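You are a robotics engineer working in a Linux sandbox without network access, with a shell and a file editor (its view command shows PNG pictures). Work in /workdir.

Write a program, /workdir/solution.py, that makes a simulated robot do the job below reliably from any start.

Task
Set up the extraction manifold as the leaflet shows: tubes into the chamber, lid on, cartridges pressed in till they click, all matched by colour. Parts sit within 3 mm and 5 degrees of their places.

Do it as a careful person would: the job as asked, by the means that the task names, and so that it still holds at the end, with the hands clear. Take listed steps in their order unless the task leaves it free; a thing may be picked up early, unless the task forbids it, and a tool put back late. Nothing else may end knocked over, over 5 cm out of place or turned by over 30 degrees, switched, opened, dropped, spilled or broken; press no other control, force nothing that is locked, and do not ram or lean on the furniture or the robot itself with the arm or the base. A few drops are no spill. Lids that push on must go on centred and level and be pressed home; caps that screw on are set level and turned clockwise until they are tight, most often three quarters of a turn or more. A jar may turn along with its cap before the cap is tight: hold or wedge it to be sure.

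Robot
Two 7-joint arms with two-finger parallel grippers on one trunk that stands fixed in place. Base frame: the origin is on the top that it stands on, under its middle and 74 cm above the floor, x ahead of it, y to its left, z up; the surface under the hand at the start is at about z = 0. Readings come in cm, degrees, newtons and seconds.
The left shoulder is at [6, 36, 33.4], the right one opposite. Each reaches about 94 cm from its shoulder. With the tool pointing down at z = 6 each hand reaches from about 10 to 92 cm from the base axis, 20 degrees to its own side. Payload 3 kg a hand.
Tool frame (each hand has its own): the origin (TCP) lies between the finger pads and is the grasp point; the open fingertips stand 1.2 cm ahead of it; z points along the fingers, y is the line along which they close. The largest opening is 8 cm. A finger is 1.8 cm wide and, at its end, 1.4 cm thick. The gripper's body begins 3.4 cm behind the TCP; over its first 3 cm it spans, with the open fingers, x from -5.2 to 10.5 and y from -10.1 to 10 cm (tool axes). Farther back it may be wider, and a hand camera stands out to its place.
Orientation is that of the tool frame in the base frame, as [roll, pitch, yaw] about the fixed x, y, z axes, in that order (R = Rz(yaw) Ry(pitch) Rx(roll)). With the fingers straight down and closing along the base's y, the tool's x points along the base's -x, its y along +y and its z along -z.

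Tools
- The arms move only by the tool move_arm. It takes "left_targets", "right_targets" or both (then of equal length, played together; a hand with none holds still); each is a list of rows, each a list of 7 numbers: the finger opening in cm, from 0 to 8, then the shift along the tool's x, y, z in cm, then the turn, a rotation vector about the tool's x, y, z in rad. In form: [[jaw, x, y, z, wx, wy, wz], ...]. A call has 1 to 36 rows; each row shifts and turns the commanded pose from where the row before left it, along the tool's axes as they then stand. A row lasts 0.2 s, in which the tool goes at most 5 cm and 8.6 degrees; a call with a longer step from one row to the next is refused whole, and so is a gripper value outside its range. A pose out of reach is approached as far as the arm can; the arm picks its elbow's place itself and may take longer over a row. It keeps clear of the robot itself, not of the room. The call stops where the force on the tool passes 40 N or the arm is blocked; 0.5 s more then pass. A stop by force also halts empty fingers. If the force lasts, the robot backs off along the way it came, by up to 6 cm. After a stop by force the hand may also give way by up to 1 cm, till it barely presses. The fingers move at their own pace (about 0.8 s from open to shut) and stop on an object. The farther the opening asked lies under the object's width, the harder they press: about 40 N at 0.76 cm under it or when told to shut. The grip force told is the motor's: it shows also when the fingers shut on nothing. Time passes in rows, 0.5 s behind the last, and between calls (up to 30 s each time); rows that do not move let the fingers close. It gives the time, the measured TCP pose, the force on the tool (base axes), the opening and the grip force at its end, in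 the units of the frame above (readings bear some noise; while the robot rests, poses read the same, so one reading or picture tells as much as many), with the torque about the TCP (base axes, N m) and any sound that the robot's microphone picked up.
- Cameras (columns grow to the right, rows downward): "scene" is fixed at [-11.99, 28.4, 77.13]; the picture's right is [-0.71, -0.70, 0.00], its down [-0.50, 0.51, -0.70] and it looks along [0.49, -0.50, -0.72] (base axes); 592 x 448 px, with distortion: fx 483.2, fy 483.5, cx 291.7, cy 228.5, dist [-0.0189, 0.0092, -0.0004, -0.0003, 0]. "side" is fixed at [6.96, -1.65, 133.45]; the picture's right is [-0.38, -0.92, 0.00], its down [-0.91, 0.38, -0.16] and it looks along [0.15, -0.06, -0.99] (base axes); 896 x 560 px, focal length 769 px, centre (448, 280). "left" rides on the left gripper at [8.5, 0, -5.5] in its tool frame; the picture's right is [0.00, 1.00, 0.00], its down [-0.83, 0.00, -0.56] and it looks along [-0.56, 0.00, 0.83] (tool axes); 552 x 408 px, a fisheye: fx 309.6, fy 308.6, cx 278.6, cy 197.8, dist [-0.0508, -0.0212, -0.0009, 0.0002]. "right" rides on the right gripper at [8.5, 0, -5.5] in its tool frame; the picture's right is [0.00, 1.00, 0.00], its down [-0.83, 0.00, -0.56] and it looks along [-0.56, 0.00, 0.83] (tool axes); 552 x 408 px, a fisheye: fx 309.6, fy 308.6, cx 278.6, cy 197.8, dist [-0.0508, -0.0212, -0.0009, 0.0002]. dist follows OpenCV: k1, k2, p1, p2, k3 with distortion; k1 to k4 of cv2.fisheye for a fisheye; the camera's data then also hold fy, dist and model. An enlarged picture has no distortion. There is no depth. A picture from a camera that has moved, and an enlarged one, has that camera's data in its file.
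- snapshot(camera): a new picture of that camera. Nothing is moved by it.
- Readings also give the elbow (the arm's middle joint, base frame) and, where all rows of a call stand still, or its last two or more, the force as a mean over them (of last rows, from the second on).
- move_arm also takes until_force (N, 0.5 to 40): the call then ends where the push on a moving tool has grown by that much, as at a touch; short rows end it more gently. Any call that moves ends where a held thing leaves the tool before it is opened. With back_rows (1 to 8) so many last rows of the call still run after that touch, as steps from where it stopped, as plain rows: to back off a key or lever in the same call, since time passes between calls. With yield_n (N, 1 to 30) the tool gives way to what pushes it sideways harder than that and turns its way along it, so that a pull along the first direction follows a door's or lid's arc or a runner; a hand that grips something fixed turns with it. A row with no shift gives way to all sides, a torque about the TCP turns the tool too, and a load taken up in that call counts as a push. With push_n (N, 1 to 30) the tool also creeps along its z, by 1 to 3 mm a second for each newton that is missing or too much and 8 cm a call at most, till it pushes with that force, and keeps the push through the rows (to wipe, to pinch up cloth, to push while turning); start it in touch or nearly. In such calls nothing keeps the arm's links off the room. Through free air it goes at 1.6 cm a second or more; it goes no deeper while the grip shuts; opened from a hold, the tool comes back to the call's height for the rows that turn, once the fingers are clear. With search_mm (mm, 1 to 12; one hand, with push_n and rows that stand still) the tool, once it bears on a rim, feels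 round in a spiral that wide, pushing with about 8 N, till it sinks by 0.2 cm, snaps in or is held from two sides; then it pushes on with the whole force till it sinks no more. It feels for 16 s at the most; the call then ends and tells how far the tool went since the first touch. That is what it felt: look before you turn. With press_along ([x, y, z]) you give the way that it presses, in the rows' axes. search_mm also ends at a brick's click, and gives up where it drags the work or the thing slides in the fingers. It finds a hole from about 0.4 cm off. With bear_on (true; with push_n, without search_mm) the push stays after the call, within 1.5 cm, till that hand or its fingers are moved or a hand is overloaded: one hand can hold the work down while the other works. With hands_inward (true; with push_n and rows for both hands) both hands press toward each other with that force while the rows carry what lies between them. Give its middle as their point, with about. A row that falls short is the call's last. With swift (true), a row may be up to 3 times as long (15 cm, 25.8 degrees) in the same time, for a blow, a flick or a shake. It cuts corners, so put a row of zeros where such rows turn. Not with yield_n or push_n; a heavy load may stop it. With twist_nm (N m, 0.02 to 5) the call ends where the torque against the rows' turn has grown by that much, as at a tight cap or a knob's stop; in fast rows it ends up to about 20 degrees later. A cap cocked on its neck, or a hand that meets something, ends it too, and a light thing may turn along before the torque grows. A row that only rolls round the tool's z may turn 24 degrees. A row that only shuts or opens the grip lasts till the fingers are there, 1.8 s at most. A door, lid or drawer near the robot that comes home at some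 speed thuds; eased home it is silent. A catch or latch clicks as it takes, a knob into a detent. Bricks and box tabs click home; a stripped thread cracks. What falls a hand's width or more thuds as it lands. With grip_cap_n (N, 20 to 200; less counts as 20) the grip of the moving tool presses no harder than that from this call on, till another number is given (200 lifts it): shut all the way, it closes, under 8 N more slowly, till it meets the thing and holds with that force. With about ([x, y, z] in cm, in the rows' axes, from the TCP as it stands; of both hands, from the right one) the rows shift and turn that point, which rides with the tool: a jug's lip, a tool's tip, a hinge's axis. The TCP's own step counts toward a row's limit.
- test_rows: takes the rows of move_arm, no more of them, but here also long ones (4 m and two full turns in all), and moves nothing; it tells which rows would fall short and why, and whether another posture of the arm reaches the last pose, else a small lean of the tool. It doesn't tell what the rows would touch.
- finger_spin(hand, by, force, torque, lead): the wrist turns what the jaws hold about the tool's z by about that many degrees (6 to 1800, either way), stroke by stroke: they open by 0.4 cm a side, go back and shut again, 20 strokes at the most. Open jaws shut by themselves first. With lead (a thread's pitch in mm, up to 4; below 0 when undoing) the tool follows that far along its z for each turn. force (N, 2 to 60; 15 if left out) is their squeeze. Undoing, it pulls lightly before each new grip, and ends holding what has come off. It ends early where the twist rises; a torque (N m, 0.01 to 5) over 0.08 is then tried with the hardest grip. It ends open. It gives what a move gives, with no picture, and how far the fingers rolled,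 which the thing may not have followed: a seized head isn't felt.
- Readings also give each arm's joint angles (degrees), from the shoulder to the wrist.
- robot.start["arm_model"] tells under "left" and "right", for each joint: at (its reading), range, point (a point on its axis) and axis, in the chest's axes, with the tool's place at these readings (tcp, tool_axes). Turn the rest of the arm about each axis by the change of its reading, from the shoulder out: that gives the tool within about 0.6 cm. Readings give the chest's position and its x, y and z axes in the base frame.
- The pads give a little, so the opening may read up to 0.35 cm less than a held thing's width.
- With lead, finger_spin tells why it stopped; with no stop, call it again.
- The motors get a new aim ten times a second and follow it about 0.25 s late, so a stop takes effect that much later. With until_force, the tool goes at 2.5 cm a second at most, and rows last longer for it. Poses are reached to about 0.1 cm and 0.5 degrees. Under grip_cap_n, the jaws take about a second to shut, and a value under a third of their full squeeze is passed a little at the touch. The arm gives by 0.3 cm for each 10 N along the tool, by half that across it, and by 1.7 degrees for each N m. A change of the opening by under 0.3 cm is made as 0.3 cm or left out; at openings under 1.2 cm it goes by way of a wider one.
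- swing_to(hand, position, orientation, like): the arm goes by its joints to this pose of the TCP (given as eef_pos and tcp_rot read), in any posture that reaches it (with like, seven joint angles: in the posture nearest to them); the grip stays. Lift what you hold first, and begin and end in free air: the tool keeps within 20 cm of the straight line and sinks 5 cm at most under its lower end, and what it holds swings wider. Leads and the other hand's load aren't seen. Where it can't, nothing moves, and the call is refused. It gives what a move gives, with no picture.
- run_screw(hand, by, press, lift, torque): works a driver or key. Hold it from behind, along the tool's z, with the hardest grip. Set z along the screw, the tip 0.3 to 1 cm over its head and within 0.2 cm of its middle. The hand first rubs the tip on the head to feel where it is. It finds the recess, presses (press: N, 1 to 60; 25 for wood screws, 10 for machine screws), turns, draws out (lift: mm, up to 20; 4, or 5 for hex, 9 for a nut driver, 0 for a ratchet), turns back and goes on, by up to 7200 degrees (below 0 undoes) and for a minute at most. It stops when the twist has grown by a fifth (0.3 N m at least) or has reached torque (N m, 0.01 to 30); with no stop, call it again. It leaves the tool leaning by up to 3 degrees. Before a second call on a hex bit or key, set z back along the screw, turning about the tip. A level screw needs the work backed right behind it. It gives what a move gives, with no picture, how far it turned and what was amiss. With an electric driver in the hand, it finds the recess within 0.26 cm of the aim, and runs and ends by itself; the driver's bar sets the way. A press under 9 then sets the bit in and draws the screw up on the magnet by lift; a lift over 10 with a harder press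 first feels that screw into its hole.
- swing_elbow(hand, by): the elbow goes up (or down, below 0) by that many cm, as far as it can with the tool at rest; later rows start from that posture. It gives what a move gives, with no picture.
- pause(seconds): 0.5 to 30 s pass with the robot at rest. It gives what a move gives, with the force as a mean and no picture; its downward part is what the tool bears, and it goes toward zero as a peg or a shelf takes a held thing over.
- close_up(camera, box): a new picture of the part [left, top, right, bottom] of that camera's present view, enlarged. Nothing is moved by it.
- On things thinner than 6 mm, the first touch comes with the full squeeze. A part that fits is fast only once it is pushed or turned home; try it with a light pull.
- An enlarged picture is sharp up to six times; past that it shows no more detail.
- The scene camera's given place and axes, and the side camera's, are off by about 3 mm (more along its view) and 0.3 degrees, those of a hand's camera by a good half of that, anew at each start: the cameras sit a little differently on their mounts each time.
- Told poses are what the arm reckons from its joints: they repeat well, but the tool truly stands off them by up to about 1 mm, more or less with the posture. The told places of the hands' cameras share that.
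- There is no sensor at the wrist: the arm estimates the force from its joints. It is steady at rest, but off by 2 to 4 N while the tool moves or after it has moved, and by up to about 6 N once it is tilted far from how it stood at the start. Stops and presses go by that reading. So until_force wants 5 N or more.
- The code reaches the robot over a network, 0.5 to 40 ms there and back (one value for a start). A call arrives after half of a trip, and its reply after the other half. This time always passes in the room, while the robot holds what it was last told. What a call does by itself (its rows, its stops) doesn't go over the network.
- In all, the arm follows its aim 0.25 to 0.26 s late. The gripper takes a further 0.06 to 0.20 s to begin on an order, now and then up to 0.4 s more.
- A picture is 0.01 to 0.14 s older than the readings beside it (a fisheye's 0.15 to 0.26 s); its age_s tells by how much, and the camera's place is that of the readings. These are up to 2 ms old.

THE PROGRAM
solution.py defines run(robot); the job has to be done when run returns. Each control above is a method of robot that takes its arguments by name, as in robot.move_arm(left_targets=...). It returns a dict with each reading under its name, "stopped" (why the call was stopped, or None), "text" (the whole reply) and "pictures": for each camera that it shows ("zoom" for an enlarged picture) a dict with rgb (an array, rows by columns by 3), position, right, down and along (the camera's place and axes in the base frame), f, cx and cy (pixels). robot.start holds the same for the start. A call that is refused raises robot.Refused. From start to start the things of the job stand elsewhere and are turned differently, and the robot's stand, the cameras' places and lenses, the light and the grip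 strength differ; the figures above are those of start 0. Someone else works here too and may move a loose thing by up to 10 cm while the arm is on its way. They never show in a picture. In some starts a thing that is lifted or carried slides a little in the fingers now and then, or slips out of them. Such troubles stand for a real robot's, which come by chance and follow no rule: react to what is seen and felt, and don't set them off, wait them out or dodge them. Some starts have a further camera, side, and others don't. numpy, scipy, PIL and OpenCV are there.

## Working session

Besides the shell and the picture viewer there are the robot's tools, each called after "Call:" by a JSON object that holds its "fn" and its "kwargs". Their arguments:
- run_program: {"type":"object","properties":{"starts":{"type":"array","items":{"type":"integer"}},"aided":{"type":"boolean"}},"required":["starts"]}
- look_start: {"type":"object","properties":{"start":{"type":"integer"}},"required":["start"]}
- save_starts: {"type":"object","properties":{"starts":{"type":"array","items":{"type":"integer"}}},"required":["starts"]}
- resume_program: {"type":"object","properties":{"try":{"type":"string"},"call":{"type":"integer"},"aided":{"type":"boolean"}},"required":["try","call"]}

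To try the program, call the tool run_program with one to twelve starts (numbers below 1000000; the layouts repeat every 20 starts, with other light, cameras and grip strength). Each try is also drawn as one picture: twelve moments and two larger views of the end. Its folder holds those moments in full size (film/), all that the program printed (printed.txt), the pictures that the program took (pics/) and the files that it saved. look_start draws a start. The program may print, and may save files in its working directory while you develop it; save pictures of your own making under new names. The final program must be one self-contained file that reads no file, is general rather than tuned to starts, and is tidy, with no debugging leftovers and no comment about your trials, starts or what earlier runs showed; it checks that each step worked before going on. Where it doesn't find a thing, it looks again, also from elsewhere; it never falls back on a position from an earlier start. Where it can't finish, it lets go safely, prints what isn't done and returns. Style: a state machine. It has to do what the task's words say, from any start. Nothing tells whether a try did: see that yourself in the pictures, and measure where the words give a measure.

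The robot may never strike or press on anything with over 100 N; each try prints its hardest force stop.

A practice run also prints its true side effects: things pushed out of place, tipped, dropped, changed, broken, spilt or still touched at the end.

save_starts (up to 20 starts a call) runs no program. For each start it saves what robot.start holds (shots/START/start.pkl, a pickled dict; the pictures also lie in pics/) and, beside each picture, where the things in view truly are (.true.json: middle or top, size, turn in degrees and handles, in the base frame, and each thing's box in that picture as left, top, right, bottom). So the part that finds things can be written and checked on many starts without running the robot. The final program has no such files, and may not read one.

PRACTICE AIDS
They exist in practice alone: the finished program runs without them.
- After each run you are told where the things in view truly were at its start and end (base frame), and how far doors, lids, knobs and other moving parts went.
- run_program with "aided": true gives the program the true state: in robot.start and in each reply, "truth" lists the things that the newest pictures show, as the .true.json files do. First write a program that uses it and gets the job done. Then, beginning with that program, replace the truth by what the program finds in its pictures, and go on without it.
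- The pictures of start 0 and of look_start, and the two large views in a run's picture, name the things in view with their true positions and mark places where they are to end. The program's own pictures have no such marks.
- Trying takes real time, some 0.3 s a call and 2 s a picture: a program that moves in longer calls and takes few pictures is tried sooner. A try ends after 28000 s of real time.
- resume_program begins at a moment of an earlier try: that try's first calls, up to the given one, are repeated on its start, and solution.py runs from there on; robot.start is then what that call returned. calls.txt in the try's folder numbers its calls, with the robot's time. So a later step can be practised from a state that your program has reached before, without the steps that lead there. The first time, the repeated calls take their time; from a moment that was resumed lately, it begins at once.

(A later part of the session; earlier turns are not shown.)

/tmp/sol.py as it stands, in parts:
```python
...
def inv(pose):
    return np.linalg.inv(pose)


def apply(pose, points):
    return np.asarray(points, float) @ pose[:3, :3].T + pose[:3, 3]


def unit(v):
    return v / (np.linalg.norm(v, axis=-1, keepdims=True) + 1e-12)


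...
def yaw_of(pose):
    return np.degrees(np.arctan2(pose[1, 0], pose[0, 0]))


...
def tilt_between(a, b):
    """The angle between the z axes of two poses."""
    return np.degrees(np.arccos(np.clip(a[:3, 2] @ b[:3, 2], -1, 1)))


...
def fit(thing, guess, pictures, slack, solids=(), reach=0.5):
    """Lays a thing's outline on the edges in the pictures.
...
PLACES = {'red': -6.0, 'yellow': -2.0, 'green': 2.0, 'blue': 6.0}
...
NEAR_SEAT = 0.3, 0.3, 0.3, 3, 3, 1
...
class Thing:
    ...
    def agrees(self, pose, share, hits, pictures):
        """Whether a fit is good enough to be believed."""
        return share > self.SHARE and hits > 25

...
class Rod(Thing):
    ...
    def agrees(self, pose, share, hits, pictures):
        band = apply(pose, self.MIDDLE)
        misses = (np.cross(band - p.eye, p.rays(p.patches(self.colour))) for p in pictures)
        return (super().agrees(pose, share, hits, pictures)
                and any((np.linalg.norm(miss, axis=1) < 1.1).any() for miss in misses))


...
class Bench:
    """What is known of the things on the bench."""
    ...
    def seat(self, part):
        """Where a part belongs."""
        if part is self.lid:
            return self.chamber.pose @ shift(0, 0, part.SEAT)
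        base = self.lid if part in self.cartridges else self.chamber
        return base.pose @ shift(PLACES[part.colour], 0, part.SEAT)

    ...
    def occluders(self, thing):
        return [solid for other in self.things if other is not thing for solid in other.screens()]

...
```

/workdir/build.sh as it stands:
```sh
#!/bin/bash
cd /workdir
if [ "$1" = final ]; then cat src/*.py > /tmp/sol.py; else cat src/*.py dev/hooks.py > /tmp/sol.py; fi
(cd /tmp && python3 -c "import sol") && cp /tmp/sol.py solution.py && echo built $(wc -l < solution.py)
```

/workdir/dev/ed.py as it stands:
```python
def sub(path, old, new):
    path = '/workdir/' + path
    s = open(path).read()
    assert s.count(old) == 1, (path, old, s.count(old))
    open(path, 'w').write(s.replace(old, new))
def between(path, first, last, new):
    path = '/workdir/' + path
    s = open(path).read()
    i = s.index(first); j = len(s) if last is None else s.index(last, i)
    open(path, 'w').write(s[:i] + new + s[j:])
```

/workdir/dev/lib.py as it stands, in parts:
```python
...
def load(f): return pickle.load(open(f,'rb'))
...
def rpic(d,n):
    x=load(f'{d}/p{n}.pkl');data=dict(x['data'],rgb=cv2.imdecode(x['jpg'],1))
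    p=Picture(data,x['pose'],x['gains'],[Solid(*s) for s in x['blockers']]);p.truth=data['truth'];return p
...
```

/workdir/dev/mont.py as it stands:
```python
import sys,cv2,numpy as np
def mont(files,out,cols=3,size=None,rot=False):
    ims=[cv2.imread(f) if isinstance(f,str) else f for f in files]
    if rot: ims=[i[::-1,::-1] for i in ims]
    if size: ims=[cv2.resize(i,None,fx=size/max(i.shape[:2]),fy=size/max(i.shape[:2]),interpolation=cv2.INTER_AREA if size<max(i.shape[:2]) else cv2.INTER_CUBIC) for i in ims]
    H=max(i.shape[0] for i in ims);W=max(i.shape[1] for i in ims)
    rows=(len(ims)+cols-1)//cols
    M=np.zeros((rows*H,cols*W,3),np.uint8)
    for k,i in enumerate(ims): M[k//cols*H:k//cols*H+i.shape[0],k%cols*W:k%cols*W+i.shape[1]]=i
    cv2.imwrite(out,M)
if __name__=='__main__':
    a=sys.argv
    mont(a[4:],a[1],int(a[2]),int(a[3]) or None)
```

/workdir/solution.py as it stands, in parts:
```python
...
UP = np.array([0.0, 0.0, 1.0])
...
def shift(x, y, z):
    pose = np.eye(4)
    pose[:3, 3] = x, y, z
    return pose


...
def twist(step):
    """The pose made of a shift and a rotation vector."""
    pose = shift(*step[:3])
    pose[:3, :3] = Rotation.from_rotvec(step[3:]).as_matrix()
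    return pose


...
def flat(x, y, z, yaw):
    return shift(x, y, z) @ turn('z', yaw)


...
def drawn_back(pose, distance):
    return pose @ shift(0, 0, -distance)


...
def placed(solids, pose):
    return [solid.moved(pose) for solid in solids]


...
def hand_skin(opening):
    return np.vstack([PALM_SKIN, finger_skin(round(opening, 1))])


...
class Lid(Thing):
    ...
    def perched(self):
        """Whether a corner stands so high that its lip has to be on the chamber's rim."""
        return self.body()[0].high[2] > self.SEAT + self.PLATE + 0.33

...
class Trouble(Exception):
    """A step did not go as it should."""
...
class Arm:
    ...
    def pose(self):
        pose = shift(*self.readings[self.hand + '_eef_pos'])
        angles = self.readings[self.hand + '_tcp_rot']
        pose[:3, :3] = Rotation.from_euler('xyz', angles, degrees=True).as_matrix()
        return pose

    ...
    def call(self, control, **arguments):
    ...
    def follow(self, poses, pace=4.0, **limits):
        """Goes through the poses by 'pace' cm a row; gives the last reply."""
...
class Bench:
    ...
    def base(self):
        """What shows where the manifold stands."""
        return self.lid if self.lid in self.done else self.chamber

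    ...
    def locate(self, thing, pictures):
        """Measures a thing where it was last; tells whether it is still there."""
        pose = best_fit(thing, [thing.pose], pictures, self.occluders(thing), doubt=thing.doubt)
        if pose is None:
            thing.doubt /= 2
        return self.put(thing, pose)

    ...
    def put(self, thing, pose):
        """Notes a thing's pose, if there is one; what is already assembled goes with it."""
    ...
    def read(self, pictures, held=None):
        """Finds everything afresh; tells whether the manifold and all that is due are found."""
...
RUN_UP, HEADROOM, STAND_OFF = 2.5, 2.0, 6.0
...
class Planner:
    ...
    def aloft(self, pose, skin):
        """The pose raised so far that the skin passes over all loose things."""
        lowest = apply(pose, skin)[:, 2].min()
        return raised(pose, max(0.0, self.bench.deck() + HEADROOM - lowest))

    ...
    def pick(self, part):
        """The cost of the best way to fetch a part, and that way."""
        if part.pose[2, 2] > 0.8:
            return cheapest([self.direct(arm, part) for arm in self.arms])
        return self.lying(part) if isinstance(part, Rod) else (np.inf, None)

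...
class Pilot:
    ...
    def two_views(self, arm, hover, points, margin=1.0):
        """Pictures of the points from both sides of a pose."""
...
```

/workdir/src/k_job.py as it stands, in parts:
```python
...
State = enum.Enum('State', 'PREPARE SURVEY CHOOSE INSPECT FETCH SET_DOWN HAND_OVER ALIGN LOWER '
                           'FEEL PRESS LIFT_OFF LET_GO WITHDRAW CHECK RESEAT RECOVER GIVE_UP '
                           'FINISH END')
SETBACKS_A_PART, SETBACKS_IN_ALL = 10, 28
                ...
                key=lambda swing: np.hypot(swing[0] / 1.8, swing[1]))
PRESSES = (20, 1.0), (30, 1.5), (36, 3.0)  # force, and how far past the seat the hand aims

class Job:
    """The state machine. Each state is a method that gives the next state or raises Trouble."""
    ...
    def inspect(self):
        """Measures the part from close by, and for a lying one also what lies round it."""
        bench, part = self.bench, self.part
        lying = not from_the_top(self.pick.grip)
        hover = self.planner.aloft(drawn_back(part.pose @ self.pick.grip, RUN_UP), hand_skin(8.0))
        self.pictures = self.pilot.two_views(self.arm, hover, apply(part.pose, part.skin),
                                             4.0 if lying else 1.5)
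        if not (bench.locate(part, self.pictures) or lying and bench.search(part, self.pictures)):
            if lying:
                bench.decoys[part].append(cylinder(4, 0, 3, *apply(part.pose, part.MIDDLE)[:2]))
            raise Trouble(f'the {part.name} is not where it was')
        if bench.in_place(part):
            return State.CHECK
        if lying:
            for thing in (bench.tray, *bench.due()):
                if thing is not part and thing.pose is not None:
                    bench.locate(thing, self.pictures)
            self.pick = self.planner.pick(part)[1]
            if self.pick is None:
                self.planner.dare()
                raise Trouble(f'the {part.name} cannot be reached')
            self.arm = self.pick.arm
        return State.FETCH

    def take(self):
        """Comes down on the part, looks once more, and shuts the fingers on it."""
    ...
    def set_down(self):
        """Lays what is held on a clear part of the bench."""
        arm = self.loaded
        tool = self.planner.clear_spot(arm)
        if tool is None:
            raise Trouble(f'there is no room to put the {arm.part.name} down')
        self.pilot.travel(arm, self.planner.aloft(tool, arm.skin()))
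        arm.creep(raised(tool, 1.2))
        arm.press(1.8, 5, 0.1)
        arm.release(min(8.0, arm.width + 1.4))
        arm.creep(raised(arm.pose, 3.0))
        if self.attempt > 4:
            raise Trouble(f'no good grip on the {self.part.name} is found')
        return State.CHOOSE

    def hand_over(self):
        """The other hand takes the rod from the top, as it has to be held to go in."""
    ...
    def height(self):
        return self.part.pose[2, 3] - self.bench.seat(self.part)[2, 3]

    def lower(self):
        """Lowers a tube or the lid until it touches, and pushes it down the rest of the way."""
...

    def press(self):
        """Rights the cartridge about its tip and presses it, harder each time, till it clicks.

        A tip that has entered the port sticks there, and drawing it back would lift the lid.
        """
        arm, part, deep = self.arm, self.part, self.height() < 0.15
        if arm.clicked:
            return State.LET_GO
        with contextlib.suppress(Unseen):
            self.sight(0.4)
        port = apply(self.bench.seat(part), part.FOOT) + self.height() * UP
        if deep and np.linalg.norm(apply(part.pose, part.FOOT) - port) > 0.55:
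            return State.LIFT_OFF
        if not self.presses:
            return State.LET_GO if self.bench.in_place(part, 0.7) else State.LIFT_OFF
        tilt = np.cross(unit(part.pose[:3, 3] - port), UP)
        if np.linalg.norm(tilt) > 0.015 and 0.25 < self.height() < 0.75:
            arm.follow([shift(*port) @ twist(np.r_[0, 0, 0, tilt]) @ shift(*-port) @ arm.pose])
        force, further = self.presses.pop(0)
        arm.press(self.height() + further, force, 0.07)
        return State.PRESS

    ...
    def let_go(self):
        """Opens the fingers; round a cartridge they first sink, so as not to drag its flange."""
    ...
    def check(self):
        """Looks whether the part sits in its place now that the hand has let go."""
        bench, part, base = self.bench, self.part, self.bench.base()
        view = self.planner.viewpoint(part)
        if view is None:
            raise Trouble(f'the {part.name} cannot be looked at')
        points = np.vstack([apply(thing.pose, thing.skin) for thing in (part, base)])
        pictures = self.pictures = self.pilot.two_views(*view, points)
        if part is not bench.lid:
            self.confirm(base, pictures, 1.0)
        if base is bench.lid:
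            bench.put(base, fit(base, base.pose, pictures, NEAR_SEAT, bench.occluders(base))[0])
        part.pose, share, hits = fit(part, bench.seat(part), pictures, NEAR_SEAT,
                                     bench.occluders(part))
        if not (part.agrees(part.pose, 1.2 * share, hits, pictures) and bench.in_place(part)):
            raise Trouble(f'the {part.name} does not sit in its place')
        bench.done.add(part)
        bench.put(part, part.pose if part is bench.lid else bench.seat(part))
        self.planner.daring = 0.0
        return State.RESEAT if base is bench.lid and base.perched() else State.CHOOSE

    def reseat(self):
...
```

```bash
cd /workdir && export OMP_NUM_THREADS=1 OPENBLAS_NUM_THREADS=1 && cat > dev/t_lean.py <<'EOF'
import sys;sys.path.insert(0,'/workdir/dev')
from lib import *
def one(d):
    F=load(d+'/fits.pkl');b=Bench();out=[];done=[];lid=None
    for f in F:
        if f['state']!='check': continue
        if f['name']=='lid': lid=f['result'][0]
        if 'cartridge' in f['name'] and f['result'][1]>0.43 and lid is not None:
            P=[rpic(d,n) for n in f['pics']]
            b.lid.pose=lid
            c=next(c for c in b.cartridges if c.name==f['name'])
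            if c not in done: done.append(c)
            for x in done: x.pose=b.seat(x)
            for x in done:
                p,s,h=fit(x,b.seat(x),P,NEAR_SEAT,b.occluders(x))
                port=apply(b.seat(x),x.FOOT)
                lean=np.degrees(unit(p[:3,3]-port)[:2]); own=np.degrees(p[:2,2])
                out.append((d[-12:],x.name,x is c,abs(PLACES[x.colour]-PLACES[c.colour]),s,h,x.agrees(p,s,h,P),lean,own))
    return out
if __name__=='__main__':
    from multiprocessing import Pool
    D=[d for a in sys.argv[1:] for d in sorted(glob.glob(f'/workdir/runs/{a}*')) if os.path.exists(d+'/fits.pkl')]
    R=sum(Pool(2).map(one,D,1),[]);pickle.dump(R,open('/tmp/lean.pkl','wb'))
    pc=lambda v:np.percentile(v,[0,10,50,75,90,95,98,100]).round(2)
    first={}
    for r in R:
        if r[2]: first[r[0],r[1]]=r
    for dist in (0,4,8,12):
        X=[r for r in R if r[3]==dist];A=[r for r in X if r[6]]
        print(dist,len(X),len(A),'share',pc([r[4] for r in X]),'hits',pc([r[5] for r in X]))
        print('   lean',pc([np.hypot(*r[7]) for r in A]),'own',pc([np.hypot(*r[8]) for r in A]))
        print('   change lean',pc([np.hypot(*(r[7]-first[r[0],r[1]][7])) for r in A]),'own',pc([np.hypot(*(r[8]-first[r[0],r[1]][8])) for r in A]))
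    for r in R:
        if r[6] and max(np.hypot(*r[7]),np.hypot(*r[8]))>2.5: print(r[0],r[1],r[3],round(r[4],2),round(r[5]),r[7].round(1),r[8].round(1))
EOF
time python3 dev/t_lean.py 030 031 037 038 042 043
```

```text
0 276 276 share [0.66 0.76 0.83 0.85 0.87 0.88 0.88 0.9 ] hits [119.13 144.54 156.22 161.49 165.49 167.49 168.31 171.58]
   lean [0.05 0.2  0.66 1.11 1.54 2.17 2.62 5.55] own [0.02 0.39 0.92 1.47 2.07 2.67 3.18 6.3 ]
   change lean [0. 0. 0. 0. 0. 0. 0. 0.] own [0. 0. 0. 0. 0. 0. 0. 0.]
4 207 206 share [0.46 0.77 0.84 0.86 0.88 0.88 0.9  0.91] hits [ 87.81 145.23 159.24 164.24 167.51 168.7  171.65 173.27]
   lean [0.02 0.08 0.24 0.34 0.49 0.56 0.73 1.54] own [0.05 0.31 0.65 0.81 0.93 1.07 1.19 2.37]
   change lean [0.04 0.18 0.5  0.8  1.37 1.86 2.19 3.14] own [0.08 0.32 0.9  1.46 2.01 2.39 3.36 4.27]
8 138 138 share [0.62 0.78 0.84 0.87 0.89 0.9  0.91 0.91] hits [106.12 118.02 134.37 144.25 150.07 156.9  166.67 172.4 ]
   lean [0.03 0.11 0.34 0.51 0.7  0.92 1.25 1.49] own [0.12 0.56 0.88 1.04 1.2  1.34 1.68 2.23]
   change lean [0.02 0.19 0.58 0.98 1.42 1.7  2.28 4.07] own [0.08 0.49 1.16 1.63 2.21 2.65 2.81 5.45]
12 69 69 share [0.74 0.82 0.88 0.9  0.92 0.93 0.94 0.94] hits [ 74.79  86.19  93.3   97.76 106.41 115.72 135.11 143.21]
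   lean [0.07 0.36 0.7  0.85 1.02 1.21 1.4  1.72] own [0.25 1.07 1.32 1.47 1.68 1.8  1.89 2.12]
   change lean [0.09 0.26 0.88 1.39 2.04 2.4  2.85 3.07] own [0.13 0.82 1.68 2.09 2.79 3.42 3.96 4.18]
030_start113 green cartridge 0.0 0.83 158 [ 2.1 -0.4] [ 2.6 -1. ]
030_start116 green cartridge 0.0 0.8 152 [ 0.9 -2. ] [ 1.1 -2.5]
031_start123 yellow cartridge 0.0 0.81 154 [1.2 4.5] [0.8 5. ]
031_start128 green cartridge 0.0 0.8 154 [-3.6 -1.7] [-3.5 -1. ]
031_start131 blue cartridge 0.0 0.88 168 [ 0.7 -2.5] [ 1.  -3.1]
037_start135 green cartridge 0.0 0.77 146 [ 1.3 -1.8] [ 2.  -1.7]
037_start136 green cartridge 0.0 0.81 153 [ 1.  -2.2] [ 1.2 -2.7]
037_start142 blue cartridge 0.0 0.79 150 [-0.7 -2.6] [-0.6 -3. ]
037_start144 blue cartridge 0.0 0.84 159 [-1.9 -1.4] [-2.6 -1.7]
038_start150 blue cartridge 0.0 0.82 156 [ 2.1 -0.7] [ 2.6 -1. ]
042_start158 red cartridge 0.0 0.86 164 [ 1.3 -1.8] [ 1.8 -2.2]
043_start172 blue cartridge 0.0 0.87 162 [ 2.1 -2.9] [ 2.8 -3.2]
043_start174 blue cartridge 0.0 0.85 162 [ 0.4 -2.2] [ 0.4 -2.9]
043_start175 yellow cartridge 0.0 0.82 157 [2.3 2.1] [2.6 2.2]
043_start177 green cartridge 0.0 0.83 158 [ 5.3 -1.6] [ 5.9 -2.2]
real	0m14.706s
user	0m25.293s
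sys	0m0.925s
```

```bash
cd /workdir && cat > /tmp/e.py <<'EOF'
exec(open('dev/ed.py').read())
K='src/k_job.py'
sub(K, """                           'FEEL PRESS LIFT_OFF LET_GO WITHDRAW CHECK RESEAT RECOVER GIVE_UP '
                           'FINISH END')""", """                           'FEEL PRESS LIFT_OFF LET_GO WITHDRAW CHECK STRAIGHTEN RESEAT RECOVER '
                           'GIVE_UP FINISH END')""")
sub(K, """    def press(self):
        \"\"\"Rights the cartridge""", """    def port(self):
        \"\"\"The point of the port's axis that is level with the cartridge's tip.\"\"\"
        return apply(self.bench.seat(self.part), self.part.FOOT) + self.height() * UP

    def lean(self):
        \"\"\"The turn about the port, in degrees, that would set the cartridge upright.\"\"\"
        return np.degrees(np.cross(unit(self.part.pose[:3, 3] - self.port()), UP))

    def set_upright(self):
        port, righting = self.port(), twist(np.r_[0, 0, 0, np.radians(self.lean())])
        self.arm.follow([shift(*port) @ righting @ shift(*-port) @ self.arm.pose])

    def press(self):
        \"\"\"Rights the cartridge""")
sub(K, """        port = apply(self.bench.seat(part), part.FOOT) + self.height() * UP
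        if deep and np.linalg.norm(apply(part.pose, part.FOOT) - port) > 0.55:""",
"""        if deep and np.linalg.norm(apply(part.pose, part.FOOT) - self.port()) > 0.55:""")
sub(K, """        tilt = np.cross(unit(part.pose[:3, 3] - port), UP)
        if np.linalg.norm(tilt) > 0.015 and 0.25 < self.height() < 0.75:
            arm.follow([shift(*port) @ twist(np.r_[0, 0, 0, tilt]) @ shift(*-port) @ arm.pose])
""", """        if np.linalg.norm(self.lean()) > 0.85 and self.height() < 0.75:
            self.set_upright()
""")
sub(K, """        bench.done.add(part)
        bench.put(part, part.pose if part is bench.lid else bench.seat(part))
        self.planner.daring = 0.0
        return State.RESEAT if base is bench.lid and base.perched() else State.CHOOSE
""", """        perched = base is bench.lid and base.perched()
        askew = base is bench.lid and np.linalg.norm(self.lean()) > ASKEW
        if askew and not perched and self.entries[State.STRAIGHTEN, part] < 3:
            return State.STRAIGHTEN
        bench.done.add(part)
        bench.put(part, part.pose if part is bench.lid else bench.seat(part))
        self.planner.daring = 0.0
        return State.RESEAT if perched else State.CHOOSE

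    def take_anew(self):
        self.pick = self.planner.pick(self.part)[1]
        if self.pick is None:
            raise Trouble(f'the {self.part.name} cannot be reached')
        self.arm = self.pick.arm
        self.take()

    def straighten(self):
        \"\"\"Sets a cartridge upright that has clicked in askew.\"\"\"
        self.take_anew()
        self.set_upright()
        return State.LET_GO
""")
sub(K, """        self.pick = self.planner.pick(part)[1]
        if self.pick is None or self.attempt > 4:
            raise Trouble('the lid rests on the rim')
        arm = self.arm = self.pick.arm
        self.take()
        port = PLACES[part.colour], 0, 0
""", """        if self.attempt > 4:
            raise Trouble('the lid rests on the rim')
        self.take_anew()
        arm, port = self.arm, (PLACES[part.colour], 0, 0)
""")
sub(K, """PRESSES = (20""", """ASKEW = 2.5  # the lean of a seated cartridge from which on it is straightened
PRESSES = (20""")
EOF
python3 /tmp/e.py && ./build.sh final && awk 'length>100' src/*.py; sed -n '/def check/,/def recover/p' src/k_job.py
cat > dev/x_tilt2.py <<'EOF'

def _resume(robot):
    import pickle
    old = pickle.load(open('/workdir/shots/0/start.pkl', 'rb'))
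    robot.start.setdefault('pictures', {})
    for h in ('left', 'right'):
        robot.start['pictures'][h] = robot.snapshot(camera=h)['pictures'][h]
    if 'arm_model' not in robot.start: robot.start['arm_model'] = old['arm_model']
    job = Job(robot); b = job.bench
    b.chamber.pose = flat(27.1, 5.8, 0, -151.3); b.lid.pose = b.seat(b.lid)
    for p in b.tubes + [b.lid] + b.cartridges:
        p.pose = b.seat(p); b.done.add(p); b.placed.add(p)
    return job

def run(robot):
    job = _resume(robot); b = job.bench
    for a in job.arms: a.gains = np.ones(3)
    def truth(tag):
        r = robot.snapshot(camera=job.arm.hand); o = []
        for t in r.get('truth') or []:
            if 'lid' in t['name'] or 'cartridge' in t['name'] and 'holder' not in t['name']: o.append(f"{t['centre']}/{t['tilt']}")
        print(tag, round(job.arm.readings['clock']), *o)
    for k, axis, ang, wait in ((0, 'y', 7, True), (1, 'y', -7, False), (2, 'x', 6, False), (0, 'y', 8, False)):
        part = job.part = b.cartridges[k]
        b.done.discard(part); job.attempt = 1
        job.pick = job.planner.pick(part)[1]; arm = job.arm = job.pick.arm
        hover = job.planner.aloft(drawn_back(part.pose @ job.pick.grip, RUN_UP), hand_skin(8.0))
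        job.pictures = job.pilot.two_views(arm, hover, apply(part.pose, part.skin), 1.5)
        b.locate(part, job.pictures)
        job.take()
        port = job.port()
        R = np.eye(4); R[:3, :3] = Rotation.from_rotvec(np.radians(ang) * arm.pose[:3, {'x': 0, 'y': 1}[axis]]).as_matrix()
        arm.follow([shift(*port) @ R @ shift(*-port) @ arm.pose], 0.15)
        job.let_go(); truth('tilted')
        if wait:
            for _ in range(3): arm.call('pause', seconds=20); truth(' waited')
        state = State.WITHDRAW
        while state is not State.CHOOSE:
            job.entries[state, job.part] += 1; job.attempt = job.entries[state, job.part]
            name = state.name.lower(); state = getattr(job, name)()
            if name in ('check', 'let_go'): truth(f' {name} lean {job.lean().round(1)}')
EOF
cat src/*.py dev/x_tilt2.py > solution.py && python3 -c "import ast;ast.parse(open('solution.py').read())" && echo ok
```

```text
built 2013
    def check(self):
        """Looks whether the part sits in its place now that the hand has let go."""
        bench, part, base = self.bench, self.part, self.bench.base()
        view = self.planner.viewpoint(part)
        if view is None:
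            raise Trouble(f'the {part.name} cannot be looked at')
        points = np.vstack([apply(thing.pose, thing.skin) for thing in (part, base)])
        pictures = self.pictures = self.pilot.two_views(*view, points)
        if part is not bench.lid:
            self.confirm(base, pictures, 1.0)
        if base is bench.lid:
            bench.put(base, fit(base, base.pose, pictures, NEAR_SEAT, bench.occluders(base))[0])
        part.pose, share, hits = fit(part, bench.seat(part), pictures, NEAR_SEAT,
                                     bench.occluders(part))
        if not (part.agrees(part.pose, 1.2 * share, hits, pictures) and bench.in_place(part)):
            raise Trouble(f'the {part.name} does not sit in its place')
        perched = base is bench.lid and base.perched()
        askew = base is bench.lid and np.linalg.norm(self.lean()) > ASKEW
        if askew and not perched and self.entries[State.STRAIGHTEN, part] < 3:
            return State.STRAIGHTEN
        bench.done.add(part)
        bench.put(part, part.pose if part is bench.lid else bench.seat(part))
        self.planner.daring = 0.0
        return State.RESEAT if perched else State.CHOOSE

    def take_anew(self):
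        self.pick = self.planner.pick(self.part)[1]
        if self.pick is None:
            raise Trouble(f'the {self.part.name} cannot be reached')
        self.arm = self.pick.arm
        self.take()

    def straighten(self):
        """Sets a cartridge upright that has clicked in askew."""
        self.take_anew()
        self.set_upright()
        return State.LET_GO

    def reseat(self):
        """Draws the lid off the rim into its seat, with its highest cartridge as a handle."""
        bench, lid = self.bench, self.bench.lid
        part = self.part = max(bench.done & set(bench.cartridges), key=lambda c: c.pose[2, 3])
        bench.done.remove(part)
        if self.attempt > 4:
            raise Trouble('the lid rests on the rim')
        self.take_anew()
        arm, port = self.arm, (PLACES[part.colour], 0, 0)
        way = apply(bench.seat(lid), port) - apply(lid.pose, port)
        arm.follow([shift(*1.25 * way[:2], 0) @ arm.pose], 0.1)
        arm.press(0.6 - way[2], 15, 0.07)
        arm.follow([shift(*-0.25 * way[:2], 0) @ arm.pose], 0.1)
        bench.put(lid, bench.seat(lid))
        return State.LET_GO

    def recover(self):
ok
```

Call:
{"fn": "resume_program", "kwargs": {"try": "047_start203", "call": 467, "aided": true}}

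```text
start 203: the program ran to its end; ended at 1178 s after 250 calls; force stops 0; side effects: none; picture: runs/050_start203/film.png
truly, at the start (base frame, cm): manifold chamber middle [25.6, 4.9, 4.8], turned -151.0 degrees; collection tube middle [25.1, 36.1, 4.6], turned -75.0 degrees; collection tube middle [26.2, 31.8, 4.6], turned -75.0 degrees; collection tube middle [27.4, 27.6, 4.6], turned -75.0 degrees; collection tube middle [28.6, 23.4, 4.6], turned -75.0 degrees; manifold lid middle [22.8, -21.9, 2.6], turned -86.0 degrees; extraction cartridge middle [29.4, -8.4, 0.9], turned 85.0 degrees; extraction cartridge middle [29.5, -19.2, 4.7], turned -86.0 degrees; extraction cartridge middle [29.8, -23.6, 4.7], turned -86.0 degrees; extraction cartridge middle [31.7, -30.2, 1.6], turned -95.0 degrees; manifold leaflet middle [54.2, 16.3, 13.3], turned -81.0 degrees; label tape roll middle [59.0, 54.0, 1.0], turned -90.0 degrees; collection tube holder middle [26.8, 29.7, 1.7], turned -75.0 degrees; cartridge holder middle [24.4, -21.8, 1.0], turned -86.0 degrees
truly, at the end (base frame, cm): manifold chamber middle [25.6, 4.9, 4.8], turned -151.0 degrees; manifold lid middle [27.1, 5.8, 10.8], turned -151.0 degrees; extraction cartridge middle [21.8, 2.9, 15.4], turned 6.0 degrees; extraction cartridge middle [25.4, 4.8, 15.4], turned 115.0 degrees; extraction cartridge middle [28.9, 6.7, 15.4], turned -100.0 degrees; extraction cartridge middle [32.4, 8.7, 15.4], turned 85.0 degrees; manifold leaflet middle [54.2, 16.3, 13.3], turned -81.0 degrees; collection tube holder middle [26.8, 29.7, 1.7], turned -75.0 degrees; cartridge holder middle [24.4, -21.8, 1.0], turned -86.0 degrees
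tilted 850 [27.1, 5.8, 10.8]/0 [21.5, 2.7, 15.4]/6 [25.3, 4.8, 15.4]/0 [28.8, 6.7, 15.4]/0 [32.3, 8.7, 15.4]/0
 waited 870 [27.1, 5.8, 10.8]/0 [21.5, 2.7, 15.4]/6 [25.3, 4.8, 15.4]/0 [28.8, 6.7, 15.4]/0 [32.3, 8.7, 15.4]/0
 waited 891 [27.1, 5.8, 10.8]/0 [21.5, 2.7, 15.4]/6 [25.3, 4.8, 15.4]/0 [28.8, 6.7, 15.4]/0 [32.3, 8.7, 15.4]/0
 waited 911 [27.1, 5.8, 10.8]/0 [21.5, 2.7, 15.4]/6 [25.3, 4.8, 15.4]/0 [28.8, 6.7, 15.4]/0 [32.3, 8.7, 15.4]/0
 check lean [-3.2  4.6  0. ] 933 [27.1, 5.8, 10.8]/0 [21.5, 2.7, 15.4]/6 [25.3, 4.8, 15.4]/0 [28.8, 6.7, 15.4]/0 [32.3, 8.7, 15.4]/0
 let_go lean [-0.1 -0.1  0. ] 951 [27.1, 5.8, 10.8]/0 [21.8, 2.9, 15.4]/0 [25.4, 4.8, 15.4]/0 [28.9, 6.8, 15.4]/0 [32.4, 8.7, 15.4]/0
 check lean [ 0.2  0.4 -0. ] 960 [27.1, 5.8, 10.8]/0 [21.8, 2.9, 15.4]/0 [25.4, 4.8, 15.4]/0 [28.9, 6.8, 15.4]/0 [32.4, 8.7, 15.4]/0
tilted 986 [27.1, 5.8, 10.8]/0 [21.9, 2.9, 15.4]/0 [25.7, 4.9, 15.4]/6 [28.9, 6.8, 15.4]/0 [32.4, 8.7, 15.4]/0
 check lean [ 0.2 -5.7  0. ] 997 [27.1, 5.8, 10.8]/0 [21.9, 2.9, 15.4]/0 [25.7, 4.9, 15.4]/6 [28.9, 6.8, 15.4]/0 [32.4, 8.7, 15.4]/0
 let_go lean [ 0.   0.1 -0. ] 1020 [27.1, 5.8, 10.8]/0 [21.9, 2.9, 15.4]/0 [25.4, 4.8, 15.4]/1 [28.9, 6.8, 15.4]/0 [32.4, 8.7, 15.4]/0
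 check lean [-0.4 -0.4  0. ] 1038 [27.1, 5.8, 10.8]/0 [21.9, 2.9, 15.4]/0 [25.4, 4.8, 15.4]/1 [28.9, 6.8, 15.4]/0 [32.4, 8.7, 15.4]/0
tilted 1079 [27.1, 5.8, 10.8]/0 [21.9, 2.9, 15.4]/0 [25.4, 4.8, 15.4]/0 [28.9, 6.5, 15.4]/5 [32.4, 8.7, 15.4]/0
 check lean [-4.4 -0.8  0. ] 1090 [27.1, 5.8, 10.8]/0 [21.9, 2.9, 15.4]/0 [25.4, 4.8, 15.4]/0 [28.9, 6.5, 15.4]/5 [32.4, 8.7, 15.4]/0
 let_go lean [-0.1  0.   0. ] 1106 [27.1, 5.8, 10.8]/0 [21.8, 2.9, 15.4]/0 [25.4, 4.8, 15.4]/0 [28.9, 6.7, 15.4]/1 [32.4, 8.7, 15.4]/0
 check lean [-0.5 -0.1  0. ] 1118 [27.1, 5.8, 10.8]/0 [21.8, 2.9, 15.4]/0 [25.4, 4.8, 15.4]/0 [28.9, 6.7, 15.4]/1 [32.4, 8.7, 15.4]/0
tilted 1139 [27.1, 5.8, 10.8]/0 [21.5, 2.8, 15.4]/6 [25.3, 4.8, 15.4]/0 [28.8, 6.7, 15.4]/1 [32.3, 8.6, 15.4]/0
 check lean [-2.5  4.7  0. ] 1152 [27.1, 5.8, 10.8]/0 [21.5, 2.8, 15.4]/6 [25.3, 4.8, 15.4]/0 [28.8, 6.7, 15.4]/1 [32.3, 8.6, 15.4]/0
 let_go lean [-0.   0.3  0. ] 1167 [27.1, 5.8, 10.8]/0 [21.8, 2.9, 15.4]/0 [25.4, 4.8, 15.4]/0 [28.9, 6.7, 15.4]/1 [32.4, 8.7, 15.4]/0
 check lean [-0.7 -0.   0. ] 1178 [27.1, 5.8, 10.8]/0 [21.8, 2.9, 15.4]/0 [25.4, 4.8, 15.4]/0 [28.9, 6.7, 15.4]/1 [32.4, 8.7, 15.4]/0
```

```bash
cd /workdir && export OMP_NUM_THREADS=1 OPENBLAS_NUM_THREADS=1 && ./build.sh final && cat > dev/t_seat.py <<'EOF'
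import sys;sys.path.insert(0,'/workdir/dev')
from lib import *
T=[];L=[]
for a in sys.argv[1:]:
  for d in sorted(glob.glob(f'/workdir/runs/{a}*')):
    if not os.path.exists(d+'/fits.pkl'): continue
    F=load(d+'/fits.pkl');last={};ch=None
    for f in F:
        if f['name']=='chamber' and f['result'][1]>0.3: ch=f['result'][0]
        if f['state']=='check' and 'tube' in f['name']: last[f['name']]=f
        if f['state']=='check' and f['name']=='lid' and f['result'][1]>.5: last['lid']=f
    for n,f in last.items():
        if n=='lid':
            e=inv(ch)@f['result'][0];L.append((d[-12:],*e[:2,3],e[2,3]-9,yaw_of(e),tilt_between(e,np.eye(4))))
        else:
            e=inv(f['guess'])@f['result'][0];m=apply(e,(0,0,-3.75))-(0,0,-3.75)
            T.append((d[-12:]+n,np.hypot(*m[:2]),m[2],tilt_between(e,np.eye(4))))
pc=lambda v:np.percentile(v,[0,2,10,50,90,98,100]).round(2)
for i,n in enumerate(('off','z','tilt')): print('tube',n,pc([t[i+1] for t in T]))
for i,n in enumerate(('x','y','z','yaw','tilt')): print('lid',n,pc([t[i+1] for t in L]))
print([ (t[0],*np.round(t[1:],2)) for t in T if t[1]>.22 or t[3]>3.5])
print([ (t[0],*np.round(t[1:],2)) for t in L if np.hypot(t[1],t[2])>.25])
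EOF
python3 dev/t_seat.py 030 031 037 038 042 043
```

```text
built 2013
tube off [0.   0.01 0.02 0.05 0.08 0.11 0.13]
tube z [-0.17 -0.14 -0.11 -0.07 -0.03  0.    0.06]
tube tilt [0.03 0.13 0.26 0.74 1.34 2.   2.43]
lid x [-0.14 -0.14 -0.1   0.01  0.08  0.12  0.14]
lid y [-0.15 -0.14 -0.09 -0.01  0.07  0.11  0.17]
lid z [-0.15 -0.14 -0.1  -0.06 -0.02 -0.01 -0.  ]
lid yaw [-0.42 -0.29 -0.2  -0.    0.15  0.34  0.4 ]
lid tilt [0.01 0.02 0.04 0.54 0.87 0.98 1.08]
[]
[]
```

```bash
cd /workdir && sed -i 's/^ASKEW = 2.5/ASKEW = 2.0/' src/k_job.py && ./build.sh && python3 -c "import ast;ast.parse(open('solution.py').read())" && cat dev/sum.py
```

```text
built 2112
import sys,re,glob
# short digest of a try's log: python3 dev/sum.py 015
for d in sorted(sum([glob.glob(f'/workdir/runs/{a}*') for a in sys.argv[1:]],[])):
    L=open(d+'/log.txt').read().split('\n'); print('##',d.split('/')[-1]); out=[];low={};st=''
    for i,l in enumerate(L):
        if l.startswith('=='):
            w=l.split(); st=w[1]; last=l
            if st in('INSPECT',): out.append('\n '+''.join(x[0] for x in w[2:-3])+w[-3]+':')
            if st not in('CHOOSE',): out.append({'INSPECT':'i','FETCH':'f','ALIGN':'a','LOWER':'n','FEEL':'F','PRESS':'P','LET_GO':'g','CHECK':'c'}.get(st,st))
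        elif l.startswith('!!'): out.append(f'\n   L{i+1} '+l+'\n   ')
        elif 'POSTURE' in l and not l.endswith(('0.0/0','0.1/0','0.2/0','0.1/1','0.2/1','0.0/1')): out.append(f'[short L{i+1} {l.split()[-1]}]')
        elif l.startswith('  pick') and st=='INSPECT': w=l.split(); k=w.index('tilt'); out.append(f"({w[k-1][0]} t{w[k+1]} d{w[k+3]} o{w[k+5]}{' R' if w[k+7]=='True' else ''})")
        elif l.startswith('  fit'):
            m=re.match(r'  fit(\d+) (.*?) p\[.*share (\S+) hits (\S+)',l); k=(st[:3],m[2].split()[-1][:4])
            if k not in low or float(m[3])<low[k][0]: low[k]=(float(m[3]),m[4],m[1])
        elif l.startswith('   #'):
            if 'snap' in l: out.append('snap')
            if 'search_mm' in l: out.append('SEARCH')
            if ' swing_to' in l: out.append('SWING')
            if 'stopped' in l and 'as much as was asked' not in l: out.append(f'[STOP L{i+1}]')
        elif l.startswith('  height') and L[i+1].startswith('   #') and 'n1 ' in L[i+1]: out.append('h'+l.split()[1])
    print(' '.join(out)); print(' low:',' '.join(f'{a}.{b}={v[0]}/{v[1]}@{v[2]}' for (a,b),v in low.items()),'|',last.split('#')[1])
```

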